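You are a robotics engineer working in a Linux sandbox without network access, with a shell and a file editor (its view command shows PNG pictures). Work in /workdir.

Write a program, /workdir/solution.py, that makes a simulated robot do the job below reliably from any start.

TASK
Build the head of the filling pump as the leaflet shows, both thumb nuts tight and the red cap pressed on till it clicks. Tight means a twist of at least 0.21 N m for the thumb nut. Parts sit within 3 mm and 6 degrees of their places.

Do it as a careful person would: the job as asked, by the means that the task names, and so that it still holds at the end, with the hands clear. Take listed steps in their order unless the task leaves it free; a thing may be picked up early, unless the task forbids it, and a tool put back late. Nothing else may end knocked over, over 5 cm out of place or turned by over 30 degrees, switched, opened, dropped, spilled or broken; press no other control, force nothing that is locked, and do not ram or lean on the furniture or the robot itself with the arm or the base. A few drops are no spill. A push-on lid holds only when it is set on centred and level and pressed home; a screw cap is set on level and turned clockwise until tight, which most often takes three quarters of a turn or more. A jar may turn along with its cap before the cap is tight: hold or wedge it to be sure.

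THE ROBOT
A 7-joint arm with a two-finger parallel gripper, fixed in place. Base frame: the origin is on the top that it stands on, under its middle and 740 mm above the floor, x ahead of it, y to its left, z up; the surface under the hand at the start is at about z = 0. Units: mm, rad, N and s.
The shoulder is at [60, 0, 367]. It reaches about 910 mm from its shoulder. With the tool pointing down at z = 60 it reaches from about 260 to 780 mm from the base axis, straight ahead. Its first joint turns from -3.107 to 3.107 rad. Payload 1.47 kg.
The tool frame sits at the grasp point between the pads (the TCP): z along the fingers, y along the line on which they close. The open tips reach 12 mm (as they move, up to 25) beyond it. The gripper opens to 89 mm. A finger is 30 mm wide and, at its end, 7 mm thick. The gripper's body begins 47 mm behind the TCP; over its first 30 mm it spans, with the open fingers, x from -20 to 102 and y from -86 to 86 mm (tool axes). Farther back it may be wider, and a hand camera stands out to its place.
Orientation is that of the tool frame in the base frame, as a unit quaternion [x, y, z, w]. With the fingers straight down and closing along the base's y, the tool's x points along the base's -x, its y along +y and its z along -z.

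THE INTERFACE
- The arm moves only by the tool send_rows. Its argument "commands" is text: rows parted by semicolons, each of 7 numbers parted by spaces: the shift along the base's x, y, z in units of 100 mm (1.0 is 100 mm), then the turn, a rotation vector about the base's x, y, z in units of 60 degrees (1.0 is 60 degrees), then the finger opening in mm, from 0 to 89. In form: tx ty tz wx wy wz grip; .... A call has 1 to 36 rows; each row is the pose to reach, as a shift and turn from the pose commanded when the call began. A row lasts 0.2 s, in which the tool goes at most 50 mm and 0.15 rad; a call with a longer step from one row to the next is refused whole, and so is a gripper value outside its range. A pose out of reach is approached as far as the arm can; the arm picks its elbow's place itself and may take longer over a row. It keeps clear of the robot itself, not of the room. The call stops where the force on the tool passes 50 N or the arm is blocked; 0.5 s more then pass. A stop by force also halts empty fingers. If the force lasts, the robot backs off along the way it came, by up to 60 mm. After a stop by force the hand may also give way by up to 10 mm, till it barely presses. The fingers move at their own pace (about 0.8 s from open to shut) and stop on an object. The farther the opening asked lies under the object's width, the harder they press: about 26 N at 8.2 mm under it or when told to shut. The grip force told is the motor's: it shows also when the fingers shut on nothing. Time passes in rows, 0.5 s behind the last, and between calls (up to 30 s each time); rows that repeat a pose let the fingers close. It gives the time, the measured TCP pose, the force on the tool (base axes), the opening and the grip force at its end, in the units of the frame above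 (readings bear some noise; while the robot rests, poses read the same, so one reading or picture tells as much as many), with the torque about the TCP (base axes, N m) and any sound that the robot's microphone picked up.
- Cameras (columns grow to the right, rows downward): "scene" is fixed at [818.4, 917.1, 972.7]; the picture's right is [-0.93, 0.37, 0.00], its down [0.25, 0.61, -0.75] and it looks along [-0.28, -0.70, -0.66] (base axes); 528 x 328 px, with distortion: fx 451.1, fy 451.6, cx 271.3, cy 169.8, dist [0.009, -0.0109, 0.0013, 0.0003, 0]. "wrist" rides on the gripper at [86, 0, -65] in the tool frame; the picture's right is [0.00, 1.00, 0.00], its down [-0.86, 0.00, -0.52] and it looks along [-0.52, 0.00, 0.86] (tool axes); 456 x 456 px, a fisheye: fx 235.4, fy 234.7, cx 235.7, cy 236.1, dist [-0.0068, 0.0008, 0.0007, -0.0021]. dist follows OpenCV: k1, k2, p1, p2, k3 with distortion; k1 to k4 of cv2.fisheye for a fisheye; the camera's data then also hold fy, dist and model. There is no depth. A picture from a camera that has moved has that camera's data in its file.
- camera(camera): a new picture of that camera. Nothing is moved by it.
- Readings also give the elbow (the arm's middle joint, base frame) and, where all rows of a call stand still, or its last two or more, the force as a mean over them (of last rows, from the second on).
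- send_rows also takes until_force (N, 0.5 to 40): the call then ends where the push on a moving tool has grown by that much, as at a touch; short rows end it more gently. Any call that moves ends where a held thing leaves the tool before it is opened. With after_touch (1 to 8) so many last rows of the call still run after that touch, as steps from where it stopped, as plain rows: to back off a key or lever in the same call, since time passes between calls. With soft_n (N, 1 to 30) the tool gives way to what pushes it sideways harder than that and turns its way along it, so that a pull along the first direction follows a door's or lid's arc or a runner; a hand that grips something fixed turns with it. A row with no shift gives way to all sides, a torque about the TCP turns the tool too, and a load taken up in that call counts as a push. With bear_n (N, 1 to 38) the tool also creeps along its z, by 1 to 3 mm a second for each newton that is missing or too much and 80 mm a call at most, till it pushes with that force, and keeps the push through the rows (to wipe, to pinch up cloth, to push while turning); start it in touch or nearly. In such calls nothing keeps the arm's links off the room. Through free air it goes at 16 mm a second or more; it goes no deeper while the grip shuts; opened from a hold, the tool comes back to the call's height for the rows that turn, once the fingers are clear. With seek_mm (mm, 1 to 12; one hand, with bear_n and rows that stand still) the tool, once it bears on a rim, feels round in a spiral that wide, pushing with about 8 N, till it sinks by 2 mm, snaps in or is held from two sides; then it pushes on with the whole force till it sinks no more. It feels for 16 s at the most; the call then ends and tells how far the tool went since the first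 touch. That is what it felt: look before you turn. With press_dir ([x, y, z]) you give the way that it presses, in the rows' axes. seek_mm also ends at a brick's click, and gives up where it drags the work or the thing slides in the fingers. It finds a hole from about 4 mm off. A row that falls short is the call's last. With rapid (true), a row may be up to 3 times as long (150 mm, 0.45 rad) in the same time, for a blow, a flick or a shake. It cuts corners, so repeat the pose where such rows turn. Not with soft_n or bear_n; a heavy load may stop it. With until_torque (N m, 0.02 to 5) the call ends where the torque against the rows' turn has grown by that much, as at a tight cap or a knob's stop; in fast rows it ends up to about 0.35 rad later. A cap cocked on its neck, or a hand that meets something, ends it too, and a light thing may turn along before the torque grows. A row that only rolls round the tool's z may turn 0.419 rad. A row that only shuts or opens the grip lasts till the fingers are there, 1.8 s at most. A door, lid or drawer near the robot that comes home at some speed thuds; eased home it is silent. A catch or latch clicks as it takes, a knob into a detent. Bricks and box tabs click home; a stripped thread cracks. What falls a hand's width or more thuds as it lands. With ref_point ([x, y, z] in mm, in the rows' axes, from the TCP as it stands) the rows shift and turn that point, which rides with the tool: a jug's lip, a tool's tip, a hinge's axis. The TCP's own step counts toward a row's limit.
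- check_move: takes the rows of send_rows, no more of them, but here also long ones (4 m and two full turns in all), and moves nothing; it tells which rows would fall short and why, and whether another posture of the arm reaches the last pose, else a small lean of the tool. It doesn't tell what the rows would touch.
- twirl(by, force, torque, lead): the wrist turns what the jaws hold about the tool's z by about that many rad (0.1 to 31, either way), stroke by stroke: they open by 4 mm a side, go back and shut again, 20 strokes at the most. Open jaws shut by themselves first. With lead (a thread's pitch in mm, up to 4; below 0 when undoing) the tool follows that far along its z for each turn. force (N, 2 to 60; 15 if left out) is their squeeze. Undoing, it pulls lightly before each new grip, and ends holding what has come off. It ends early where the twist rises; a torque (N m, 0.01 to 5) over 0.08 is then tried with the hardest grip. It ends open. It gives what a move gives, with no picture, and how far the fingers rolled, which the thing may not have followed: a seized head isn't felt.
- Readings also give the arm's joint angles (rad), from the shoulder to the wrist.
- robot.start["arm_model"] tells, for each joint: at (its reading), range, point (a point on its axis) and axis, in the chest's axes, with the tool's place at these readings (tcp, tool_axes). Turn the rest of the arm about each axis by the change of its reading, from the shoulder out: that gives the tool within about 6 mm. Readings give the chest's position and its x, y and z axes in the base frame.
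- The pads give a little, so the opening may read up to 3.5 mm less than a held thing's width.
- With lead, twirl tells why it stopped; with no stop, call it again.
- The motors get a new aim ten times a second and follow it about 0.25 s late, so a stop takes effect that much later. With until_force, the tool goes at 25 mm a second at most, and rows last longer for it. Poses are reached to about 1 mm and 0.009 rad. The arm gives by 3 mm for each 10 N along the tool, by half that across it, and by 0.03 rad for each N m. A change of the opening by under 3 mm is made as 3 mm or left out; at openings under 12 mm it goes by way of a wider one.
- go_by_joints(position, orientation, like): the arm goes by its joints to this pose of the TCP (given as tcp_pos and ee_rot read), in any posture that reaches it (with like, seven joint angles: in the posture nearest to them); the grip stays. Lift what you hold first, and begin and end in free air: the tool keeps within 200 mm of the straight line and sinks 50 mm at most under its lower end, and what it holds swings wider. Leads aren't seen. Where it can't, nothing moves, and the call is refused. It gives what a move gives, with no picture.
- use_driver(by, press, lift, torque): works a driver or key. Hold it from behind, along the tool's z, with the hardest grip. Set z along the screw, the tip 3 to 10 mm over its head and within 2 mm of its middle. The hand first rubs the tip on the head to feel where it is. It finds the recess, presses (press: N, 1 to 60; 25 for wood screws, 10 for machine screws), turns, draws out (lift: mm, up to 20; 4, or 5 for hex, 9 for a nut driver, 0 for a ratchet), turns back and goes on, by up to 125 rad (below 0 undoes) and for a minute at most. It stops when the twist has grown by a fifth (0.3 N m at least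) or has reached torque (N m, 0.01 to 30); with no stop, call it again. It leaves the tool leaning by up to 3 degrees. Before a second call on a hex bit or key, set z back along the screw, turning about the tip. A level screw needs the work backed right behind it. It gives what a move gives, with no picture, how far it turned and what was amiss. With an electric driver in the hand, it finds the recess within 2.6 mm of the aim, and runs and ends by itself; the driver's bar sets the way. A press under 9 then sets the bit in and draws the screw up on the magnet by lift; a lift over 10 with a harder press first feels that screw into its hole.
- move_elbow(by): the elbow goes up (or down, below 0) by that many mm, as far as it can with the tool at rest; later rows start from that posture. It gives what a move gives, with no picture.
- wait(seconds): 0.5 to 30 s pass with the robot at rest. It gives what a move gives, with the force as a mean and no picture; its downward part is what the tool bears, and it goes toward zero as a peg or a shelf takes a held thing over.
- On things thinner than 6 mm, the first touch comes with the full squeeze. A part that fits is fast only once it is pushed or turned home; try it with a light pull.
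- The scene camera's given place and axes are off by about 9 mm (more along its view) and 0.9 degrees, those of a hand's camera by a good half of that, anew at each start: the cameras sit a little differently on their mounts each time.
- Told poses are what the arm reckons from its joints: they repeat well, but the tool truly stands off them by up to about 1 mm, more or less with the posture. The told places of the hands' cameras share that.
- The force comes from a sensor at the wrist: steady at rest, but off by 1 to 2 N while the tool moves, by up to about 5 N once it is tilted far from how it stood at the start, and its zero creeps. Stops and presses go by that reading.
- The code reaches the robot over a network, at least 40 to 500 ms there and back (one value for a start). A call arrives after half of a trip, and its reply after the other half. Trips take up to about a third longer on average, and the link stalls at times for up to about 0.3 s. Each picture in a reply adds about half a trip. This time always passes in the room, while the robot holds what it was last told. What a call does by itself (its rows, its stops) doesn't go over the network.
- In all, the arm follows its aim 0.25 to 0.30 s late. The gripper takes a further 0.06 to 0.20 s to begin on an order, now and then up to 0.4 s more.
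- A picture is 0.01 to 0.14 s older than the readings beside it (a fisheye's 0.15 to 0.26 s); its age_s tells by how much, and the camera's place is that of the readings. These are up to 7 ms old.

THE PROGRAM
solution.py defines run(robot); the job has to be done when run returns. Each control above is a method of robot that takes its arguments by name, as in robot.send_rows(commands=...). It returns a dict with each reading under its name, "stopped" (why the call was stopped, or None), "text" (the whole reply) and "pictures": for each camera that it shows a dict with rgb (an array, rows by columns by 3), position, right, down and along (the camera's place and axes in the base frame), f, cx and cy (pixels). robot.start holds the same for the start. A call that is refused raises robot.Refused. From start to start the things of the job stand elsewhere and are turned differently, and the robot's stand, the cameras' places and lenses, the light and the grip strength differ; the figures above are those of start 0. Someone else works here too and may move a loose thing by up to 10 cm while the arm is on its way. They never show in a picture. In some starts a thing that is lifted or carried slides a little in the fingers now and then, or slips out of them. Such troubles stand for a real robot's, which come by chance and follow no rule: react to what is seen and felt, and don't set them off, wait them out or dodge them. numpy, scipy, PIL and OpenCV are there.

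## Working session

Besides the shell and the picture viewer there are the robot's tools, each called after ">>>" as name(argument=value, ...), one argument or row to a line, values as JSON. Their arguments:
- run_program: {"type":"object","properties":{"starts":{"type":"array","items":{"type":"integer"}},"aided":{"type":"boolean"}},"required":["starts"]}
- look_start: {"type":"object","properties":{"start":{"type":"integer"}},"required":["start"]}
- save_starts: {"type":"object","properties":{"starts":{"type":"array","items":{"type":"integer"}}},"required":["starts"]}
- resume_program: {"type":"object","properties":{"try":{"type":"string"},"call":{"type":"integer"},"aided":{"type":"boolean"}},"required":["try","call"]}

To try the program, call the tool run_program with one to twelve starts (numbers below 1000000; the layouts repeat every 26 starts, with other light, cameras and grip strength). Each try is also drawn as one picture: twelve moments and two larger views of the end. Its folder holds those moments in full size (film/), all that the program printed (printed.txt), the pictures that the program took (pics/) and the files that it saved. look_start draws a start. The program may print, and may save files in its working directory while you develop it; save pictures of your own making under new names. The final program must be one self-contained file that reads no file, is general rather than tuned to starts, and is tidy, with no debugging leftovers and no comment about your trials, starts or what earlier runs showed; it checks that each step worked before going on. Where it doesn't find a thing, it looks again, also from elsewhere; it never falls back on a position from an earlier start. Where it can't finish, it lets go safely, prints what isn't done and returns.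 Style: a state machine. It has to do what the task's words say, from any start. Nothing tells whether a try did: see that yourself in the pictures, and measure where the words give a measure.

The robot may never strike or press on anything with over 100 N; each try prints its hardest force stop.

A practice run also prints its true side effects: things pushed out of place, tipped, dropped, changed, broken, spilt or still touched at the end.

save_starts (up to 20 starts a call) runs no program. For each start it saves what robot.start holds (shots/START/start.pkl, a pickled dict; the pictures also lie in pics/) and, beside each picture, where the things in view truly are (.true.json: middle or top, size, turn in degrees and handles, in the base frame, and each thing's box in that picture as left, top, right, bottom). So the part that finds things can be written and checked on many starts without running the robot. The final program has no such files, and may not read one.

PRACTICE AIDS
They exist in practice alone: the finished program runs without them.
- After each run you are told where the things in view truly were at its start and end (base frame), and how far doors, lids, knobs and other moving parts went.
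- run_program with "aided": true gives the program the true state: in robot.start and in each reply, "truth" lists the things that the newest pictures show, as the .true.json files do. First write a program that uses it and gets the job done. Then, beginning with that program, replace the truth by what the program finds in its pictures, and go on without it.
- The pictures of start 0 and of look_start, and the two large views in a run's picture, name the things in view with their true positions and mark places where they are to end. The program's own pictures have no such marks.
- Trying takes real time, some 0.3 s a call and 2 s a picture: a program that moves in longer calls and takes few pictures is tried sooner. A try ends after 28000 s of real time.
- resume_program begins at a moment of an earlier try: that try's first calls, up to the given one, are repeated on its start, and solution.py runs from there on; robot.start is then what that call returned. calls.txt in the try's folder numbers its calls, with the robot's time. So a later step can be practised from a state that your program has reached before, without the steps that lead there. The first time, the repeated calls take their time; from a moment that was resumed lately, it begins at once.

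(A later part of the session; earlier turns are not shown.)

```bash
cd /workdir && cat src/30_kinematics.py src/40_arm.py src/50_planner.py
```

```text
# ---------------------------------------------------------------- the arm's chain

SHOULDER = np.array([60.0, 0.0, 367.0])
UPPER_ARM = np.array([52.5, 0.0, 293.0])
FOREARM = np.array([-77.5, 0.0, 342.5])
WRIST = np.array([-76.0, 0.0, 247.0])


def about(axis, angles):
    cross = np.cross(np.eye(3), np.eye(3)[axis])
    return np.eye(3) + np.multiply.outer(np.sin(angles), cross) + np.multiply.outer(1 - np.cos(angles), cross @ cross)


def chain(q):
    """Elbow, wrist and tool frame at these joint angles."""
    upper = about(2, q[0]) @ about(1, q[1]) @ about(2, q[2])
    fore = upper @ about(1, q[3])
    hand = fore @ about(2, q[4]) @ about(1, q[5])
    elbow = SHOULDER + upper @ UPPER_ARM
    wrist = elbow + fore @ FOREARM
    return elbow, wrist, Pose(wrist + hand @ WRIST, hand @ about(2, q[6] + np.pi))


def postures(tool, limits):
    """Sets of joint angles that give this tool frame with the wrist not rolled over, sampled along the last joint."""
    q7 = np.linspace(*limits[6], 360)
    hand = tool.R @ about(2, -q7 - np.pi)
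    reach = tool.p - hand @ WRIST - SHOULDER
    a, b = np.linalg.norm(UPPER_ARM), np.linalg.norm(FOREARM)
    bend = ((reach ** 2).sum(1) - a * a - b * b) / (2 * a * b)
    q4 = np.arccos(np.clip(bend, -1, 1)) + np.arctan2(*UPPER_ARM[::2]) - np.arctan2(*FOREARM[::2])
    in_fore = about(1, -q4) @ UPPER_ARM + FOREARM
    in_hand = np.einsum("nij,ni->nj", hand, reach)
    sine = -in_hand[:, 1] / np.minimum(in_fore[:, 0], -1e-6)
    q5 = np.arcsin(np.clip(sine, -1, 1))
    q6 = wrap(np.arctan2(in_fore[:, 0] * np.cos(q5), in_fore[:, 2]) - np.arctan2(in_hand[:, 0], in_hand[:, 2]))
    upper = hand @ about(1, -q6) @ about(2, -q5) @ about(1, -q4)
    q1, q3 = np.arctan2(upper[:, 1, 2], upper[:, 0, 2]), np.arctan2(upper[:, 2, 1], -upper[:, 2, 0])
    q2 = np.arccos(np.clip(upper[:, 2, 2], -1, 1))
    real = (np.abs(bend) < 1) & (np.abs(sine) < 0.97)
    q = np.concatenate([np.stack([q1, q2, q3, q4, q5, q6, q7], 1)[real],
                        np.stack([wrap(q1 + np.pi), -q2, wrap(q3 + np.pi), q4, q5, q6, q7], 1)[real]])
    return q[((q >= limits[:, 0]) & (q <= limits[:, 1])).all(1)]


def strain(q, limits):
    """How awkward postures are: elbow swung out, wrist rolled over, joints near their ends."""
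    room = np.minimum(q - limits[:, 0], limits[:, 1] - q)
    swing = np.abs(np.sin(q[:, 2]) * np.sin(q[:, 1]))
    return (0.25 * q[:, 2] ** 2 + 1.5 * swing ** 2 + 0.3 * q[:, 4] ** 2 + 0.03 * q[:, 6] ** 2
            + 25 * (np.maximum(0.3 - room, 0) ** 2).sum(1))


def best_posture(tool, limits, like=None):
    """The easiest joint angles for a tool frame (kept near `like`) and their strain; None if out of reach."""
    q = postures(tool, limits)
    if not len(q):
        return None, np.inf
    effort = strain(q, limits)
    best = np.argmin(effort if like is None else 0.3 * effort + ((q - like) ** 2).sum(1))
    return q[best], effort[best]


def hand_frame(position, heading, tilt=0.0):
    """Fingers down, the camera looking along `heading`; tilt leans the fingers that way too."""
    return Pose(position, about(2, heading) @ about(1, np.pi - tilt))
# ---------------------------------------------------------------- the controls

class Stuck(Exception):
    """A move could not be planned, was refused or did not get where it should."""


def between(a, b, share):
    twist = Rotation.from_matrix(b.R @ a.R.T).as_rotvec()
    return Pose(a.p + share * (b.p - a.p), turn(share * twist) @ a.R)


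class Arm:
    """The robot's controls in terms of frames, and its latest readings."""

    def __init__(self, robot):
        self.robot = robot
        self.limits = np.array(robot.start["arm_model"]["range"])
        self.mount = np.zeros(6)
        self.note(robot.start)
        self.opening = self.gap
        self.first_view = View(robot.start["pictures"]["wrist"], self.tool, self.gap, self.mount)
        self.camera = self.tool.inverse() @ self.first_view.told

    def note(self, reply):
        self.tool = Pose(reply["tcp_pos"], Rotation.from_quat(reply["ee_rot"]).as_matrix())
        self.gap, self.joints = reply["finger_gap"], np.array(reply["joint angles"])
        self.stopped, self.heard = reply["stopped"] or "", str(reply.get("heard") or "")
        return reply

    def call(self, control, **arguments):
        try:
            return getattr(self.robot, control)(**arguments)
        except self.robot.Refused as refusal:
            raise Stuck(str(refusal)) from refusal

    def look(self):
        return View(self.call("camera", camera="wrist")["pictures"]["wrist"], self.tool, self.gap, self.mount)

    def send(self, frames, **options):
        """Goes through the frames, a row each. True unless it was stopped or fell short."""
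        for first in range(0, len(frames), 36):
            rows = [[*(frame.p - self.tool.p) / 100,
                     *Rotation.from_matrix(frame.R @ self.tool.R.T).as_rotvec() * 3 / np.pi, self.opening]
                    for frame in frames[first:first + 36]]
            commands = "; ".join(" ".join(f"{value:.5f}" for value in row) for row in rows)
            self.note(self.call("send_rows", commands=commands, **options))
            if self.stopped or self.tool.apart(frames[first + len(rows) - 1])[0] > 4:
                return False
        return True

    def move(self, target, step=15.0, **options):
        """Goes straight to the target, by `step` mm a row."""
        distance, angle = self.tool.apart(target)
        count = int(max(distance / step, angle / 0.06)) + 1
        return self.send([between(self.tool, target, (i + 1) / count) for i in range(count)], **options)

    def shift(self, by, step, **options):
        return self.move(self.tool.shifted(by), step, **options)

    def trim(self, target):
        """Takes out what a move left between the tool and its target."""
        for _ in range(2):
            distance, angle = self.tool.apart(target)
            if distance > 0.3 or angle > 0.006:
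                self.move(target, 3.0, until_force=8)

    def fingers(self, opening):
        self.opening = float(np.clip(opening, 0, 89))
        self.send([self.tool] * 2)

    def swing(self, joints):
        """Goes to a posture joint by joint, or else takes the tool along the same way by rows."""
        target = chain(joints)[2]
        try:
            self.note(self.call("go_by_joints", position=target.p.tolist(), like=joints.tolist(),
                                orientation=Rotation.from_matrix(target.R).as_quat().tolist()))
        except Stuck:
            count = int(np.abs(joints - self.joints).sum() / 0.04) + 2
            self.send([chain(stop)[2] for stop in np.linspace(self.joints, joints, count)[1:]])
        return not self.stopped and self.tool.apart(target)[0] < 8

    def twirl(self, **options):
        reply = self.note(self.call("twirl", **options))
        self.opening = self.gap
        return reply["text"]
# ---------------------------------------------------------------- planning

LIFT = 95.0
TRAVEL_ROOM = 20.0
STEEPEST = 1.45

# A frame of the tool at a part. Its ways are lists of shifts from there out to free air: one for the open
# hand and one for the hand with the part in it. The joint angles are those at the end of the first.
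Stance = collections.namedtuple("Stance", "cost tool open_way loaded_way joints")
Plan = collections.namedtuple("Plan", "cost grip pick")


def tilt_cost(tilt):
    return np.where(tilt < STEEPEST, 1.2 * tilt ** 2, np.inf)


def bearing(point):
    return np.arctan2(point[1] - SHOULDER[1], point[0] - SHOULDER[0])


def ring_frame(angle, radius=390.0, tilt=-0.3):
    """High over the table, with the camera on the outer side."""
    return hand_frame(SHOULDER * [1, 1, 0] + polar(radius, angle, 345), angle + np.pi, tilt)


def room_round(body, others, enough, way=()):
    """The free distance round a body, counted up to `enough`, where it is or all along a way."""
    legs = [np.linspace(a, b, int(np.linalg.norm(b - a) / 14) + 2) for a, b in itertools.pairwise([0 * UP, *way])]
    for other in others:
        enough = body.clearance(other, enough, np.concatenate(legs or [[0 * UP]]))
        if enough < -3:
            break
    return enough


def lowest(body):
    return (body.shape.wire @ body.pose.R[2]).min() + body.pose.p[2]


class Planner:
    """Finds postures and ways that keep hand, arm and load clear of these bodies, and off the shunned frames."""

    def __init__(self, arm, bodies, shunned=()):
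        self.arm, self.bodies, self.shunned, self.strains = arm, bodies, shunned, {}
        self.frees = functools.cache(self.way_frees)

    def arm_room(self, joints):
        elbow, wrist, _ = chain(joints)
        points = np.linspace(elbow, wrist, 10)
        return min(points[:, 2].min(), *(body.shape.nearest(body.pose.local(points), 90) for body in self.bodies)) - 50

    def effort(self, tool):
        """What it costs the arm to hold the tool so."""
        key, tilt = (*np.round(tool.p / 12), *np.round(tool.R[:, ::2].ravel() * 30)), np.pi - tool.lean
        if key not in self.strains:
            self.strains[key] = best_posture(tool, self.arm.limits)[1] if tilt < STEEPEST else np.inf
        return tilt_cost(tilt) + 0.5 * self.strains[key]

    def way_frees(self, part, way):
        """Whether a part comes no nearer to anything on this way than it is now."""
        others = [body for body in self.bodies if part.clearance(body, 0.0) > -4]
        return room_round(part, others, 2.0, np.array(way)) > room_round(part, others, 2.0) - 0.5

    @staticmethod
    def ways(tool, rise, straight):
        yield [rise * UP]
        if not straight:
            for back in (-40 * tool.R[:, 2], -90 * tool.R[:, 2]):
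                yield [back, back * [1, 1, 0] + rise * UP]
            for length, angle in itertools.product((15, 40, 90), spread(0, 2 * np.pi, 8)):
                yield [4 * UP, polar(length, angle, 4), polar(length, angle, rise)]

    def stance(self, tool, grip, part, rise, bound):
        """What it takes to work at this tool frame. With `part` given, that part is picked up there."""
        hand = Body(hand_at(round(grip.width + (PICK_ROOM if part else RELEASE_ROOM))), tool)
        closed = Body(hand_at(round(grip.width)), tool)
        headroom = lowest(closed)
        cost = self.effort(tool) + 0.4 * max(0, 4 - headroom)
        room = room_round(hand, self.bodies, 12.0) if cost < bound and headroom > 1.2 else 0
        if room < 1.5:
            return None
        pinched = tool([(0, 0, fingertip(grip.width) + beyond) for beyond in (-8, 2)])
        hidden = np.any([body.hides(pinched, tool(self.arm.camera.p)) for body in self.bodies], axis=0)
        cost += 2 / room - 2 / 12 + 0.6 * hidden.mean()
        joints = best_posture(tool, self.arm.limits)[0]
        if cost >= bound or joints is None or self.arm_room(joints) < 0:
            return None

        def first_way(body, others, fits=lambda way: True):
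            for way in filter(fits, self.ways(tool, rise, not part)):
                if room_round(body, others, 2.0, way) > 1.2:
                    end = best_posture(tool.shifted(way[-1]), self.arm.limits, joints)[0]
                    if (end is not None and np.abs(end - joints).max() < 0.9 and self.arm_room(end) > 0
                            and room_round(Body(body.shape, tool.shifted(way[-1])), self.bodies, 9.0) > 8):
                        return way, end
            return None, None

        way, end = first_way(hand, self.bodies + ([part] if part else []))
        loaded = way
        if way and part:
            loaded = first_way(closed, self.bodies, lambda way: self.frees(part, tuple(map(tuple, way))))[0]
        return loaded and Stance(cost + 0.15 * (len(way) + len(loaded) - 2), tool, way, loaded, end)

    def best_stance(self, tools, grip, part, rise, bound=np.inf):
        best = None
        for tool in sorted(tools, key=self.effort):
            if not any(distance < 25 and angle < 0.45 for distance, angle in map(tool.apart, self.shunned)):
                best = self.stance(tool, grip, part, rise, best.cost - 0.03 if best else bound) or best
        return best

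    def put(self, grip, places, rise, bound=np.inf):
        return self.best_stance([place @ grip.tool for place in places], grip, None, rise, bound)

    def plan(self, part, places, rise):
        """The best grip by which the part can be picked up and also brought to one of the places."""
        kind, best, tried = part.kind, None, 0
        starts = [part.pose @ alike for alike in kind.alike]
        pointing = np.array([grip.tool.R[:, 2] for grip in kind.grips])
        floors = np.array([grip.cost for grip in kind.grips])
        for frames in (starts, places):
            downward = (-pointing @ np.array([frame.R[2] for frame in frames]).T).max(1)
            floors += tilt_cost(np.arccos(np.clip(downward, -1, 1)))
        for index in np.argsort(floors, kind="stable"):
            grip, bound = kind.grips[index], best.cost - 0.1 if best else 10.0
            if floors[index] >= bound or best and tried > 40:
                break
            pick = self.best_stance([start @ grip.tool for start in starts], grip, part, LIFT, bound - grip.cost)
            put = pick and self.put(grip, places, rise, bound - grip.cost - pick.cost)
            tried += bool(best)
            if put:
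                best = Plan(grip.cost + pick.cost + put.cost, grip, pick)
        return best

    def route(self, goal, gap, load):
        """Postures to pass through, joint by joint, from the arm's present one to the goal."""
        start, limits = self.arm.joints, self.arm.limits

        def room(joints):
            tool = chain(joints)[2]
            pieces = [Body(hand_at(round(gap)), tool)] + ([Body(load.shape, tool @ load.pose)] if load else [])
            return min(self.arm_room(joints) + TRAVEL_ROOM,
                       *(min(room_round(piece, self.bodies, TRAVEL_ROOM), lowest(piece)) for piece in pieces))

        ends = [(chain(joints)[2].p, room(joints)) for joints in (start, goal)]

        def passable(a, b):
            for joints in np.linspace(a, b, int(np.abs(b - a).max() / 0.04) + 4)[1:-1]:
                place = chain(joints)[2].p
                needed = min(free - 2 + 0.15 * np.linalg.norm(place - end) for end, free in ends)
                if room(joints) < min(needed, TRAVEL_ROOM - 1):
                    return False
            return True

        def raised(joints, height):
            tool = chain(joints)[2]
            return best_posture(tool.shifted(max(0, height - tool.p[2]) * UP), limits, joints)[0]

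        def on_ring(joints, height):
            tool = chain(joints)[2]
            return best_posture(Pose(ring_frame(bearing(tool.p)).p * [1, 1, 0] + height * UP, tool.R), limits, joints)[0]

        routes = [[start, goal]]
        for height in (170, 230, 290, 360):
            firsts, lasts = ([detour(joints, height) for detour in (raised, on_ring)] for joints in (start, goal))
            routes += [[start, stop, goal] for stop in firsts + lasts]
            routes += [[start, first, last, goal] for first in firsts for last in lasts]
        for route in routes:
            if all(stop is not None for stop in route) and all(passable(a, b) for a, b in itertools.pairwise(route)):
                return [joints for a, b in itertools.pairwise(route) if np.abs(b - a).max() > 0.005
                        for joints in np.linspace(a, b, int(np.abs(b - a)[:6].max() / 1.1) + 2)[1:]]
        raise Stuck("no clear way")

    def vantage(self, spot, distance, used):
        """Joint angles from which the camera looks down on the spot, from elsewhere than the eyes used so far."""
        around = spot + np.concatenate([polar(radius, spread(0, 2 * np.pi, 8)) for radius in (15, 50, 100)])
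        choices = []
        for heading, tilt in itertools.product(spread(0, 2 * np.pi, 12), (-0.3, 0.0, 0.35, 0.7)):
            frame = hand_frame((0, 0, 0), heading, tilt)
            camera = frame @ self.arm.camera
            ray = camera.R @ unit([0, -0.25, 1])
            eye = spot - distance * ray
            tool = frame.shifted(eye - camera.p)
            joints, effort = best_posture(tool, self.arm.limits)
            if joints is not None:
                hidden = np.any([body.hides(around, eye) for body in self.bodies], axis=0).mean()
                again = sum(np.exp(-np.linalg.norm(eye - other) / 120) for other in used)
                choices.append((0.5 * effort + 2 * (1 + ray[2]) + 3 * hidden + 3 * again, tool, joints))
        for _, tool, joints in sorted(choices, key=lambda choice: choice[0]):
            if room_round(Body(hand_at(89), tool), self.bodies, 30.0) > 25 and self.arm_room(joints) > 10:
                return joints
        return None
```

```bash
cd /workdir && cat src/55_table.py; cat dev/hook.py dev/build.py dev/t12.py
```

```text
# ---------------------------------------------------------------- the state of the table

FOUND = 0.33
HINTED = 0.22
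THERE = 0.28


class Table:
    """What is known to stand where."""

    def __init__(self):
        self.housing = None
        self.fixed, self.loose, self.fitted = [Body(STAND)], [], []
        self.hints, self.occupied, self.pins_in_block = [], [], len(PIN_HOLES)

    def bodies(self, *but):
        return [body for body in self.fixed + self.loose + self.fitted if body not in but]

    def of_kind(self, kind):
        return [part for part in self.loose if part.kind is kind]

    def missing(self, kind):
        needed = 1 if kind is BLOCK_KIND else sum(step.kind is kind for step in STEPS[len(self.fitted):])
        if kind is PIN_KIND and not self.of_kind(BLOCK_KIND):
            needed -= self.pins_in_block
        return needed - len(self.of_kind(kind))

    def pins_of(self, block):
        return [pin for pin in self.of_kind(PIN_KIND)
                if block.kind is BLOCK_KIND and block.distance(pin.middle) < 12 and abs(pin.pose.R[2, 2]) > 0.9]

    def holder(self, part):
        """The block that a pin stands in; any other part goes by itself."""
        return next((block for block in self.of_kind(BLOCK_KIND) if part in self.pins_of(block)), part)

    def add(self, part, views):
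        self.loose.append(part)
        self.occupied.append(part.middle)
        self.hints = [(kind, spot) for kind, spot in self.hints if kind is not part.kind or self.missing(kind)]
        if part.kind is BLOCK_KIND:
            pins = [Part(PIN_KIND, part.pose @ Pose((x, 0, PIN_FOOT))) for x in PIN_HOLES]
            self.loose += sorted(pins, key=lambda pin: -support(pin, views, [part])[0])[:self.pins_in_block]

    def take(self, part):
        self.pins_in_block -= self.holder(part) is not part
        self.loose.remove(part)

    def forget(self, part):
        part = self.holder(part)
        self.loose = [other for other in self.loose if other is not part and other not in self.pins_of(part)]
        self.hints.insert(0, (part.kind, part.middle))

    def levels(self):
        """The faces that a fallen part may lie on, as frames and half sizes."""
        faces = [(self.housing.pose.shifted(z * UP), half) for z, half in ((DECK, (100, 85)), (DISC, (30, 30)))]
        faces += [(part.pose.shifted(COVER_TOP * UP), (84, 60))
                  for part in self.loose + self.fitted if part.kind is COVER_KIND]
        return faces + [(Pose((0, 40, 100)), (140, 175))]

    def take_stock(self, views, centre, reach, cell, fallen=False):
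        """Adds the missing parts that the views show around the centre; fallen ones may lie any way, anywhere."""
        chart, found = Chart(views, centre, reach, cell, self.fixed), []
        levels = [(Pose(R=self.housing.pose.R), (np.inf, np.inf))] + (self.levels() if fallen else [])
        for kind, (face, half) in itertools.product(KINDS, levels):
            area = (np.abs(face.local(chart.points())[..., :2]) < half).all(-1)
            for rest in kind.rests[:None if fallen else 1] if self.missing(kind) > 0 and area.any() else []:
                found += search(kind, Pose(face.p * UP, face.R) @ rest, chart, area, self.bodies(), self.missing(kind) + 4)
        for certainty, part in sorted(found, key=lambda pair: -pair[0]):
            if self.missing(part.kind) > 0 and room_round(part, self.bodies(), 1.0) > -2.5:
                if certainty > FOUND:
                    self.add(part, views)
                elif certainty > HINTED and len(views) > 1:
                    self.hints.append((part.kind, part.middle))

    def follow(self, part, view):
        """Fits a loose part to a near view anew. False if the view shows that it is not there."""
        part = self.holder(part)
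        others = self.bodies(part)
        whole = len(part.shape.edges(part.pose.local(view.pose.p)))
        if np.linalg.norm(view.pose.p - part.middle) > 380 or len(view.outline(part, others)) < 0.4 * whole:
            return True
        there = Part(part.kind, fit_on_level(part.shape, part.pose, [view], others, reaches=(6, 4, 3, 2, 1.5, 1.5)))
        if support(there, [view], others)[0] < THERE:
            self.forget(part)
            return False
        change = there.pose @ part.pose.inverse()
        for moved in self.pins_of(part) + [part]:
            moved.pose = change @ moved.pose
        return True

    def review(self, view):
        """Follows all loose parts in a view, and looks for those that have left their places. True if none has."""
        gone = [part for part in list(self.loose)
                if part in self.loose and self.holder(part) is part and not self.follow(part, view)]
        for part in gone:
            self.take_stock([view], part.middle, 160, 1.5)
        return not gone

    def spare_places(self, part, rest):
        """Frames in which the part rests so on open table, among where things have stood and in easy reach."""
        corners = np.array(self.occupied + list(self.housing.pose(CASE_CORNERS)), np.float32)
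        hull = cv2.convexHull(corners[:, :2].copy())
        spots = np.array([SHOULDER * [1, 1, 0] + polar(radius, angle)
                          for radius in range(300, 601, 25) for angle in np.arange(-1.7, 1.7, 0.06)])
        spots = spots[[cv2.pointPolygonTest(hull, spot[:2].tolist(), False) > 0 for spot in spots]]
        room = np.min([body.distance(spots + z * UP) for body in self.bodies(part) for z in (10, 80)], axis=0)
        merit = np.minimum(room - part.shape.radius, 110) - 0.06 * np.linalg.norm(spots - part.middle, axis=1)
        best = [i for i in np.argsort(-merit) if room[i] > part.shape.radius + 15][:12:6]
        return [Pose.flat(*spot, yaw) @ rest @ alike for spot in spots[best] for yaw in spread(0, 2 * np.pi, 12)
                for alike in part.kind.alike[::len(part.kind.spins)]]


# ===== DEV HOOK
import pickle as _pk, time as _tm, traceback as _tb
_LOG=[]; _OUT=[]; _S={'a':None,'state':'','t':0,'calls':0}
def _p(*a):
    _OUT.append('%3d %4.0f '%(_S['calls'],_S['t'])+' '.join(str(x) for x in a))
print=_p
def _f(v,n=1): return '['+' '.join('%.*f'%(n,x) for x in np.ravel(v))+']'
def _pp(P): return (P.p.copy(),P.R.copy()) if P is not None else None
class _R:
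    def __init__(s,r): s.r=r; s.start=r.start; s.Refused=r.Refused
    def __getattr__(s,n):
        def call(**k):
            _S['calls']+=1
            try: rep=getattr(s.r,n)(**k)
            except s.r.Refused as e:
                _p('  REFUSED',n,str(e)[:300],'from',_f(_S['a'].arm.joints,2),'to',_f(k.get('like',[]),2)); raise
            _S['t']=rep.get('time_s',_S['t']); a=_S['a']
            if n=='camera':
                p=dict(rep['pictures']['wrist']); p.update(tcp=a.arm.tool.p.tolist(),quat=Rotation.from_matrix(a.arm.tool.R).as_quat().tolist(),gap=a.arm.gap,truth=rep.get('truth'),
                    note=dict(state=_S['state'],mount=a.arm.mount.copy(),hold=_pp(a.hold),goal=_pp(a.goal),kind=a.part and a.part.kind.name,part=a.part and _pp(a.part.pose),housing=a.table.housing and _pp(a.table.housing.pose),
                    fixed=[_pp(b.pose) for b in a.table.fixed],loose=[(b.kind.name,_pp(b.pose)) for b in a.table.loose],fitted=[(b.kind.name,_pp(b.pose)) for b in a.table.fitted],call=_S['calls']))
                _LOG.append(p); _p('  pic',len(_LOG)-1)
            else:
                opt={x:y for x,y in k.items() if x not in('commands','position','orientation','like')}
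                short='approached as far' in rep['text']
                if rep['stopped'] or rep.get('heard') or short or n=='twirl' or 'soft_n' in k or 'bear_n' in k:
                    _p('  ',n,' '.join('%s=%s'%(x[:5],y) for x,y in opt.items()),_f(rep['tcp_pos']),'F',_f(rep['ft_force']),'T',_f(rep['torque'],3),'gap',rep['finger_gap'],rep['finger_force'],(rep['stopped'] or '')[:60 if 'force on the tool changed' not in (rep['stopped'] or '') else 18],rep.get('heard') or '',('SHORT q '+_f(rep['joint angles'],2)+' '+rep['text'][max(0,rep['text'].find('approached as far')-150):][:320].replace('\n',' ')) if short else '',rep.get('fingers rolled',''))
                if n=='go_by_joints':
                    d=np.abs(np.array(rep['joint angles'])-k['like']).max()
                    if d>0.15 and abs(k['like'][1])>0.15: _p('   posture off',_f(k['like'],2),_f(rep['joint angles'],2))
            return rep
        return call
def _wrap(name):
    f=getattr(Assembly,name)
    def g(self):
        _S['state']=name; t0=_tm.process_time()
        _p('==',name,len(self.table.fitted),'tcp',_f(self.arm.tool.p,0))
        if name=='approach':
            pl=self.plan; w=[pl.pick.tool]
            _p('  ',self.part.kind.name,_f(self.part.middle),'cost %.2f tilt %.0f'%(pl.cost,np.degrees(np.pi-w[0].lean)),'tips',_f(pl.grip.tool((0,0,fingertip(pl.grip.width)))),'w',pl.grip.width,'ways',len(pl.pick.open_way),len(pl.pick.loaded_way),'q',_f(pl.pick.joints,2))
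        if name in('release','press') and self.hold:
            P=self.arm.tool@self.hold; _p('   ended off goal (housing axes)',self.part.kind.name,_f(self.table.housing.pose.R.T@(P.p-self.goal.p),2),'ang %.1f'%np.degrees(P.apart(self.goal)[1]),'toolx',_f(self.table.housing.pose.R.T@self.arm.tool.R[:,0]))
        r=f(self)
        if name=='measure': _p('   housing',_f(self.table.housing.pose.p,2),'%.2f'%np.degrees(self.table.housing.pose.yaw),'mount',_f(self.arm.mount[:3],2),_f(self.arm.mount[3:]*1000)); _p('   loose',[(p.kind.name,_f(p.middle[:2],0)) for p in self.table.loose])
        if _tm.process_time()-t0>8: _p('   cpu %.0f'%(_tm.process_time()-t0))
        return r
    setattr(Assembly,name,g)
for _n in _STATES: _wrap(_n)
_fih=fit_in_hand
def fit_in_hand(kind,hold,view,*a):
    r=h=_fih(kind,hold,view,*a); m=kind.shape.middle
    tr=[t for t in (_LOG[-1]['truth'] or []) if np.linalg.norm(np.array(t['centre'])-view.tool(h(m)))<40 and t['size'][2]<200]
    tr.sort(key=lambda t:np.linalg.norm(np.array(t['centre'])-view.tool(h(m))))
    _p('   hold',kind.name,'d',_f(h(m)-hold(m),2),_f(np.degrees(Rotation.from_matrix(h.R@hold.R.T).as_rotvec())),'s %.2f'%support(Body(kind.shape,view.tool@h),[view],*a)[0],*[('true-est',_f(view.tool.local(t['centre'])-h(m)),'tilt',t['tilt']) for t in tr[:1]])
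    return r
_sb=Assembly.setback
def _setback(self,reason,state):
    if isinstance(reason,Exception) and not isinstance(reason,Stuck): _p('CRASH',_tb.format_exc())
    return _sb(self,reason,state)
Assembly.setback=_setback
_fu=fit_upright
def fit_upright(shape,pose,views,others,shifts):
    r=_fu(shape,pose,views,others,shifts)
    if _S['state']=='verify': _p('   seat',len(views),_f([x[0] for x in r[:8]],2),'h %.1f'%(r[0][1].p[2]-pose.p[2]))
    return r
_fol=Table.follow
def _follow(self,part,view):
    b=part.pose; r=_fol(self,part,view)
    if r is False or part is _S['a'].part: _p('   follow',part.kind.name,r,_f(part.pose.p-b.p),'s %.2f'%support(part,[view],self.bodies(part))[0])
    return r
Table.follow=_follow
_add=Table.add
def _add2(self,part,views):
    _p('   add',part.kind.name,_f(part.middle,0),'zaxis',_f(part.pose.R[:,2]),'b %.2f'%belief(part,views,self.bodies())); _add(self,part,views)
Table.add=_add2
def run(robot):
    import builtins
    t0=_tm.time()
    try:
        a=Assembly(_R(robot)); _S['a']=a; a.run()
    except Exception:
        _p('CRASH',_tb.format_exc())
    finally:
        _pk.dump(_LOG,open('log.pkl','wb')); open('trace.txt','w').write('\n'.join(_OUT)+'\n')
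        sb=[l[18:70] for l in _OUT if 'Setback' in l]
        builtins.print(_OUT[-1][-300:],'| real %.0f cpu %.0f'%(_tm.time()-t0,_tm.process_time()),'| setbacks',len(sb))
import glob,sys,re
s='\n\n'.join(open(f).read() for f in sorted(glob.glob('src/*.py')))
s=s.replace('Rotation\n\n\n\n','Rotation\n\n')
if 'dev' in sys.argv:
    body=s[s.index('    # The states'):]
    states=[n for n in re.findall(r'    def (\w+)\(self\):',body)]
    s+='\n_STATES=%r\n'%states+open('dev/hook.py').read()
    for a in sys.argv[2:]: s+=open(a).read()
open('solution.py','w').write(s)
compile(s,'solution.py','exec'); print(len(s.splitlines()),'lines')
exec(open('dev/lib.py').read())
t0=time.time(); print({k.name:len(k.grips) for k in KINDS},time.time()-t0)
D=layouts(); arm=Arm(_Rb)
for s in eval(sys.argv[1]):
    if s not in D: continue
    h,lf,T=D[s]; H=Body(HOUSING,Pose(*h)); fixed=[Body(STAND),H,Body(BACKDROP,H.pose)]+[Body(LEAFLET,Pose(*p)) for p in lf]
    loose=[]
    for t in T:
        if t['name']=='leaflet': continue
        p=Part(TK[t['name']],tbody(t).pose)
        if not p.kind.folds: p.pose=Pose(p.pose.p,H.pose.R)
        if not any(o.kind is p.kind and o.pose.apart(p.pose)[0]<5 for o in loose): loose.append(p)
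    fitted=[]; line=''
    for st in STEPS:
        c=[p for p in loose if p.kind is st.kind]; seat=H.pose@st.seat
        if c:
            p=c[0]; t0=time.time(); loose.remove(p)
            pl=Planner(arm,fixed+loose+fitted)
            plan=pl.plan(p,[seat@a for a in st.kind.alike],180-st.seat.p[2]); dt=time.time()-t0
            if plan:
                g=plan.grip; k=plan.pick; tilt=np.degrees(np.pi-k.tool.lean)
                if plan.cost>2.2 or tilt>15 or dt>5 or len(k.open_way)+len(k.loaded_way)>2:
                    line+='\n   %s %s c%.1f t%d x%.0f z%.0f ways %d %d %.0fs q %s'%(st.kind.name,p.middle[:2].round(),plan.cost,tilt,g.tool.local((0,0,10))[0],g.tool((0,0,fingertip(g.width)))[2],len(k.open_way),len(k.loaded_way),dt,k.joints)
            else: line+='\n   %s %s NONE %.0fs'%(st.kind.name,p.middle[:2].round(),dt)
        fitted.append(Part(st.kind,seat))
    print(s,line,flush=True)
```

```bash
cd /workdir && cat src/60_assembly.py
```

```text
# ---------------------------------------------------------------- the job

ARRIVAL = 180.0
LONGEST_SLIDE = 16.0
NUT_TORQUE = 0.3
NUT_PITCH = 1.25
CLICK_FORCE = 30.0
PATIENCE = 8

# Where to try a part that does not go in: shifts along the pads and across them, and a twist.
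NUDGES = [(0, 0, 0), (-1.4, 0, 0), (1.4, 0, 0), (0, 1.2, 0), (0, -1.2, 0), (-2.8, 0, 0), (2.8, 0, 0),
          (-0.7, 0, 0.03), (0.7, 0, -0.03), (-4.2, 0, 0), (4.2, 0, 0)]
TURNING_GRIP = Grip(hand_frame((0, 0, 5 + fingertip(NUT_WIDTH)), 0), NUT_WIDTH + 6, 0)
PUSHING_GRIP = Grip(hand_frame((0, 0, CAP_KIND.height + fingertip(0)), 0), 0, 0)


class Assembly:
    """The state machine: each state does one thing, checks it, and returns the next state."""

    def __init__(self, robot):
        self.arm, self.table = Arm(robot), Table()
        self.views = [self.arm.first_view]
        self.part = self.plan = self.hold = self.goal = None
        self.way_back, self.avoid, self.setbacks = [], [], 0
        self.felt_home = self.secured = False

    def run(self):
        state = self.survey
        while state:
            try:
                state = state()
            except Exception as trouble:
                state = None if state in (self.give_up, self.finish) else self.setback(trouble, self.recover)
        left = [step.kind.name for step in STEPS[len(self.table.fitted):]]
        print("Not done, still to be fitted: " + ", ".join(left) if left else "The pump head is built.")

    # What the states are made of

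    @property
    def step(self):
        return STEPS[len(self.table.fitted)]

    @property
    def seat(self):
        return self.table.housing.pose @ self.step.seat

    def setback(self, reason, state):
        print("Setback:", reason)
        self.setbacks += 1
        return state if self.setbacks <= PATIENCE else self.give_up

    def planner(self, *without):
        return Planner(self.arm, self.table.bodies(*without), self.avoid)

    def holding(self):
        return self.hold is not None and self.arm.gap > self.plan.grip.width - 4.5

    def travel(self, joints):
        """Goes to a posture through free air. False if the held part is lost on the way."""
        if joints is None:
            raise Stuck("out of reach")
        load = self.hold and Body(self.part.shape, self.hold)
        for stop in self.planner().route(joints, self.arm.gap, load):
            arrived = self.arm.swing(stop)
            if load and not self.holding():
                return False
            if not arrived:
                raise Stuck("the arm stopped on its way " + self.arm.stopped)
        return True

    def reach(self, stance):
        """Travels to where a stance's way begins; one that cannot be reached stays shunned."""
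        self.avoid.append(stance.tool)
        kept = self.travel(stance.joints)
        self.avoid.pop()
        return kept

    def look_from(self, joints):
        self.travel(joints)
        return self.arm.look()

    def descend(self, tool, way):
        """Goes in to a tool frame along its way, gently. False if something is in it."""
        self.way_back = []
        for last, shift in itertools.pairwise([*way[::-1], 0 * UP]):
            self.way_back.insert(0, tool.shifted(last))
            if not self.arm.move(tool.shifted(shift), 5.0, until_force=6) and self.arm.tool.apart(tool)[0] > 2:
                return False
        return True

    def back_out(self):
        """Leaves by the way that is kept for it, gently round its corners."""
        while self.way_back:
            self.arm.move(self.way_back.pop(0), 10.0, **({"until_force": 10} if self.way_back else {}))

    def let_go(self, height):
        """Opens, and lifts the fingertips to this height or at least clear of the part."""
        self.hold = None
        self.arm.fingers(self.plan.grip.width + RELEASE_ROOM)
        self.way_back = [self.arm.tool.shifted(max(50, height - self.arm.tool((0, 0, 25))[2]) * UP)]
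        self.back_out()

    def goals(self, part):
        """Where a part may be brought, best first: its seat, else a spare place from which to take it anew."""
        yield [self.seat @ alike for alike in part.kind.alike], ARRIVAL - self.seat.p[2]
        for rest in part.kind.rests[:2]:
            yield self.table.spare_places(part, rest), LIFT

    def bring(self, places, rise, state):
        """Takes the held part over the best of these places. The state to go on with; None if none will do."""
        put = self.planner().put(Grip(self.hold.inverse(), self.plan.grip.width, 0), places, rise)
        if put:
            self.goal = put.tool @ self.hold
            return state if self.reach(put) else self.lose
        return None

    def check_hold(self):
        if self.part.kind is not PIN_KIND:
            self.hold = fit_in_hand(self.part.kind, self.hold, self.arm.look(), self.table.bodies())

    def aim(self, height, along=0.0, across=0.0, twist=0.0):
        """The tool's frame that has the held part this high over its goal, and nudged so."""
        closing = unit((self.goal @ self.hold.inverse()).R[:, 1] * [1, 1, 0])
        place = slid(self.goal, (0, 0, twist)).shifted(height * UP + along * np.cross(closing, UP) + across * closing)
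        return place @ self.hold.inverse()

    def height(self):
        return (self.arm.tool @ self.hold).p[2] - self.goal.p[2]

    def sink(self):
        """Pushes the held part down for as long as it gives, slowly where it is to meet something."""
        rim, rest = self.step.rim, self.step.rest
        for depth, pace, force in ((max(rim - 4, rest + 2), 1.2, 6), (rest + 3, 2.5, 6), (rest - 4, 1.0, 4)):
            before = np.inf
            while self.holding() and depth + 0.8 < self.height() < before - 0.25:
                before = self.height()
                self.arm.shift((depth - before) * UP, pace, until_force=force, soft_n=2)
                if self.arm.stopped and self.height() < rest + 1.2:
                    return
            if self.height() > depth + 1.5:
                return

    def captive(self):
        """Whether the held part, eased off what it stands on, is held from two sides."""
        self.arm.shift(2.5 * UP, 1.5)
        middle, held = self.arm.tool, True
        for side in SIDES:
            self.arm.move(middle.shifted(3 * side * middle.R[:, 1]), 0.6, until_force=4)
            held &= bool(self.arm.stopped)
            self.arm.move(middle, 1.5)
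        self.arm.shift(-6 * UP, 1.0, until_force=6, soft_n=2)
        return held

    def is_home(self):
        """Whether the held part has come to rest in its seat, even if it has slid in the fingers meanwhile."""
        if self.height() > self.step.rest + 2:
            if self.part.kind is PIN_KIND:
                return self.height() < LONGEST_SLIDE and self.captive()
            self.check_hold()
        return self.height() < self.step.rest + 2

    def height_in_seat(self, expected):
        """How high the step's part is seen over its seat, by as many looks as that takes. None if it is not."""
        shape, others = self.step.kind.shape, self.table.bodies()
        heights, views = np.arange(0, self.step.rim + 4, 3.0), [self.arm.look()]
        while True:
            (score, pose), *fits = fit_upright(shape, self.seat, views, others, [expected, *heights])
            best, best_pose = max(fits, key=lambda fit: fit[0])
            if score > THERE and score > best - 0.08 and (self.felt_home or len(views) > 1):
                return pose.p[2] - self.seat.p[2]
            if len(views) == 3:
                return best_pose.p[2] - self.seat.p[2] if best > THERE else None
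            spot = self.seat(shape.middle) + expected * UP
            views.append(self.look_from(self.planner().vantage(spot, 220, [view.pose.p for view in views])))

    def outlooks(self, kind):
        """Postures to look for a part from, with the area that each shows: at the hints, then all round."""
        for spot in [spot for hinted, spot in self.table.hints if hinted is kind][:3]:
            spot, used = spot * [1, 1, 0], []
            spot[2] = (DECK + 10) * (self.table.housing.distance(spot + 30 * UP) < 0)
            for distance in (290, 330, 260):
                yield self.planner().vantage(spot, distance, used), spot, 220
                used.append(self.arm.tool(self.arm.camera.p))
        for tilt, radius, angles in ((0.0, 380, range(-120, 121, 30)), (-0.7, 620, range(100, -101, -25))):
            for angle in np.radians(angles):
                yield self.arm_at(ring_frame(angle, tilt=tilt)), SHOULDER + polar(radius, angle), 300

    def arm_at(self, tool):
        return best_posture(tool, self.arm.limits)[0]

    def stand_over(self, grip, height):
        """Brings the empty hand, by this grip, to the step's part at this height over its seat."""
        places = [self.seat.shifted(height * UP) @ spin for spin in self.step.kind.spins]
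        stance = self.planner().put(grip, places, 50)
        if not stance:
            raise Stuck(f"no way to the {self.step.kind.name} in its seat")
        self.arm.fingers(grip.width and grip.width + 6)
        self.reach(stance)
        if not self.descend(stance.tool, stance.open_way):
            self.avoid.append(stance.tool)
            raise Stuck(f"the hand did not get to the {self.step.kind.name} in its seat")
        self.arm.trim(stance.tool)

    # The states

    def survey(self):
        side = -1 if bearing(self.arm.tool.p) > 0 else 1
        for angles, tilt in (([-80, -40, 0, 40, 80], -0.3), ([60, 20, -20, -60], -0.1)):
            self.views += [self.look_from(self.arm_at(ring_frame(side * a, tilt=tilt))) for a in np.radians(angles)]
            self.table.housing = find_housing(self.views, (300, 0), 560, 4.0)
            if self.table.housing:
                return self.measure
        print("The pump is nowhere to be seen.")
        return self.give_up

    def measure(self):
        table, housing = self.table, self.table.housing
        table.fixed = [Body(STAND), housing]
        near = [self.look_from(self.arm_at(hand_frame(housing.pose.p + z * UP, bearing(housing.pose.p) + heading)))
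                for heading, z in zip(spread(0, 2 * np.pi, 4), (225, 255, 225, 255))]
        clarity, pose, mount = calibrate(housing.pose.p, near)
        if clarity < 0.45:
            return self.setback("the pump is not clearly seen", self.survey)
        housing.pose, self.arm.mount[:] = pose, mount
        self.views += near
        table.fixed += filter(None, [Body(BACKDROP, pose), find_leaflet(self.views, housing)])
        table.take_stock(self.views, (250, 0), 800, 2.0)
        return self.choose

    def choose(self):
        if len(self.table.fitted) == len(STEPS):
            return self.finish
        parts = self.table.of_kind(self.step.kind)
        if not parts:
            return self.seek
        parts.sort(key=lambda part: -room_round(part, self.table.bodies(part, self.table.holder(part)), 60.0))
        for goals in zip(*map(self.goals, parts)):
            for part, (places, rise) in zip(parts, goals):
                self.plan = places and self.planner(part).plan(part, places, rise)
                if self.plan:
                    self.part, part.pose = part, self.plan.pick.tool @ self.plan.grip.tool.inverse()
                    return self.approach
        self.table.forget(parts[0])
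        self.avoid.clear()
        return self.setback(f"no way to take the {self.step.kind.name}", self.seek)

    def seek(self):
        kind = self.step.kind
        in_block = kind is PIN_KIND and self.table.pins_in_block and not self.table.of_kind(BLOCK_KIND)
        self.arm.fingers(89)
        for joints, spot, reach in self.outlooks(BLOCK_KIND if in_block else kind):
            with contextlib.suppress(Stuck):
                view = self.look_from(joints)
                self.table.review(view)
                self.table.take_stock([view], spot, reach, 1.5, fallen=True)
            if self.table.missing(kind) <= 0 or reach > 250 and self.table.of_kind(kind):
                return self.choose
        print(f"The {kind.name} is nowhere to be seen.")
        return self.give_up

    def approach(self):
        part, pick, planned = self.part, self.plan.pick, self.part.pose
        self.arm.fingers(self.plan.grip.width + PICK_ROOM)
        self.reach(pick)
        steady = self.table.review(self.arm.look())
        distance, angle = part.pose.apart(planned)
        if not steady or distance > 3 or angle > 0.06:
            return self.setback("things are not where they were", self.choose)
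        if self.descend(part.pose @ self.plan.grip.tool, pick.open_way):
            return self.grasp
        touched = bool(self.arm.stopped)
        self.back_out()
        self.avoid.append(pick.tool)
        if touched:
            self.table.forget(part)
        return self.setback(f"the hand did not get to the {part.kind.name}", self.choose)

    def grasp(self):
        part, grip = self.part, self.plan.grip
        if not self.table.follow(part, self.arm.look()):
            self.back_out()
            return self.setback(f"the {part.kind.name} has gone", self.choose)
        self.arm.trim(part.pose @ grip.tool)
        self.arm.fingers(grip.width - 10)
        if not -4 < self.arm.gap - grip.width < 2.5:
            self.arm.fingers(grip.width + PICK_ROOM)
            self.back_out()
            self.table.forget(part)
            return self.setback(f"the fingers missed the {part.kind.name}", self.choose)
        self.table.take(part)
        self.hold = self.arm.tool.inverse() @ part.pose
        self.felt_home = self.secured = False
        self.way_back = [self.arm.tool.shifted(shift) for shift in self.plan.pick.loaded_way]
        self.back_out()
        return self.carry

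    def carry(self):
        if not self.holding():
            return self.lose
        self.check_hold()
        return self.bring(*next(self.goals(self.part)), self.insert) or self.park

    def insert(self):
        step, self.way_back = self.step, [self.arm.tool]
        self.arm.move(self.aim(step.rim + 14), 5.0, until_force=6)
        if not self.holding():
            return self.lose
        self.check_hold()
        above = step.rim + 3
        for nudge in NUDGES:
            if self.arm.move(self.aim(above, *nudge), 2.0, until_force=6):
                self.arm.trim(self.aim(above, *nudge))
            self.sink()
            self.felt_home = self.holding() and self.is_home()
            if not self.holding():
                return self.lose
            if self.felt_home:
                return self.press if step.kind is CAP_KIND else self.release
            above = max(step.rim, self.height()) + 3
            self.arm.shift((above - self.height()) * UP, 3.0)
        self.avoid.append(self.aim(0))
        self.back_out()
        return self.setback(f"the {step.kind.name} does not go in", self.park)

    def press(self):
        self.arm.shift((-self.height() - 12) * UP, 1.2, until_force=CLICK_FORCE)
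        self.secured = bool(self.arm.heard)
        return self.release

    def release(self):
        self.let_go(ARRIVAL)
        return self.verify

    def verify(self):
        step = self.step
        height = self.height_in_seat(0 if self.secured else step.rest)
        if height is None:
            self.table.hints.insert(0, (step.kind, self.seat.p))
            return self.setback(f"the {step.kind.name} is not in its seat", self.seek)
        self.part.pose = self.seat.shifted(height * UP)
        if height > step.rest + 3:
            self.table.loose.append(self.part)
            return self.setback(f"the {step.kind.name} sits too high", self.choose)
        if step.rest and (height > 3 or not self.secured):
            return self.tighten if step.kind is NUT_KIND else self.push_home
        self.part.pose = self.seat
        self.table.fitted.append(self.part)
        self.part, self.setbacks = None, 0
        self.avoid.clear()
        return self.choose

    def tighten(self):
        self.stand_over(TURNING_GRIP, self.part.pose.p[2] - self.seat.p[2])
        lowest_z = self.seat(TURNING_GRIP.tool.p)[2] - 2
        again, self.secured = self.secured, False
        for _ in range(6):
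            if self.arm.tool.p[2] < lowest_z + 0.5:
                self.arm.shift(2 * UP, 2.0)
            left = 2 * np.pi * (self.arm.tool.p[2] - lowest_z) / NUT_PITCH
            self.secured = "torque asked" in self.arm.twirl(by=float(np.clip(left, 3, 31)), lead=NUT_PITCH, torque=NUT_TORQUE)
            if self.secured:
                break
        self.way_back = [self.arm.tool.shifted(50 * UP)]
        self.back_out()
        return self.verify if self.secured and not again else self.setback("the nut is not yet tight and down", self.verify)

    def push_home(self):
        self.stand_over(PUSHING_GRIP, self.step.rest + 3)
        self.arm.shift((-self.step.rest - 18) * UP, 1.2, until_force=CLICK_FORCE + 5)
        self.secured = bool(self.arm.heard or self.arm.stopped)
        self.back_out()
        return self.setback("the cap took a second push", self.verify)

    def park(self):
        for places, rise in list(self.goals(self.part))[1:]:
            state = self.bring(places, rise, self.set_down)
            if state:
                return state
        raise Stuck(f"nowhere to put the {self.part.kind.name}")

    def set_down(self):
        self.way_back = [self.arm.tool]
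        self.arm.move(self.aim(LONGEST_SLIDE), 5.0, until_force=6)
        self.arm.move(self.aim(-4), 1.0, until_force=4)
        if not self.holding():
            return self.lose
        self.part.pose = self.goal
        self.table.loose.append(self.part)
        self.let_go(LIFT)
        return self.setback(f"the {self.part.kind.name} needs another grip", self.choose)

    def lose(self):
        spot = (self.arm.tool @ self.hold)(self.part.shape.middle)
        self.let_go(ARRIVAL)
        self.felt_home = False
        if np.linalg.norm((spot - self.seat(self.part.shape.middle))[:2]) < 30:
            return self.setback(f"the {self.part.kind.name} slipped out over its seat", self.verify)
        self.table.hints.insert(0, (self.part.kind, spot))
        return self.setback(f"the {self.part.kind.name} slipped out", self.seek)

    def recover(self):
        self.back_out()
        if not self.table.occupied:
            return self.survey
        if self.hold:
            return self.carry
        return self.verify if self.part and self.part not in self.table.loose and self.felt_home else self.choose

    def give_up(self):
        self.back_out()
        if self.holding():
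            with contextlib.suppress(Stuck):
                self.park()
            self.arm.shift((-4 - lowest(Body(self.part.shape, self.arm.tool @ self.hold))) * UP, 2.5, until_force=4)
            self.let_go(LIFT)
        return self.finish

    def finish(self):
        self.arm.shift(60 * UP, 10.0, until_force=10)
        return None


def run(robot):
    Assembly(robot).run()
```

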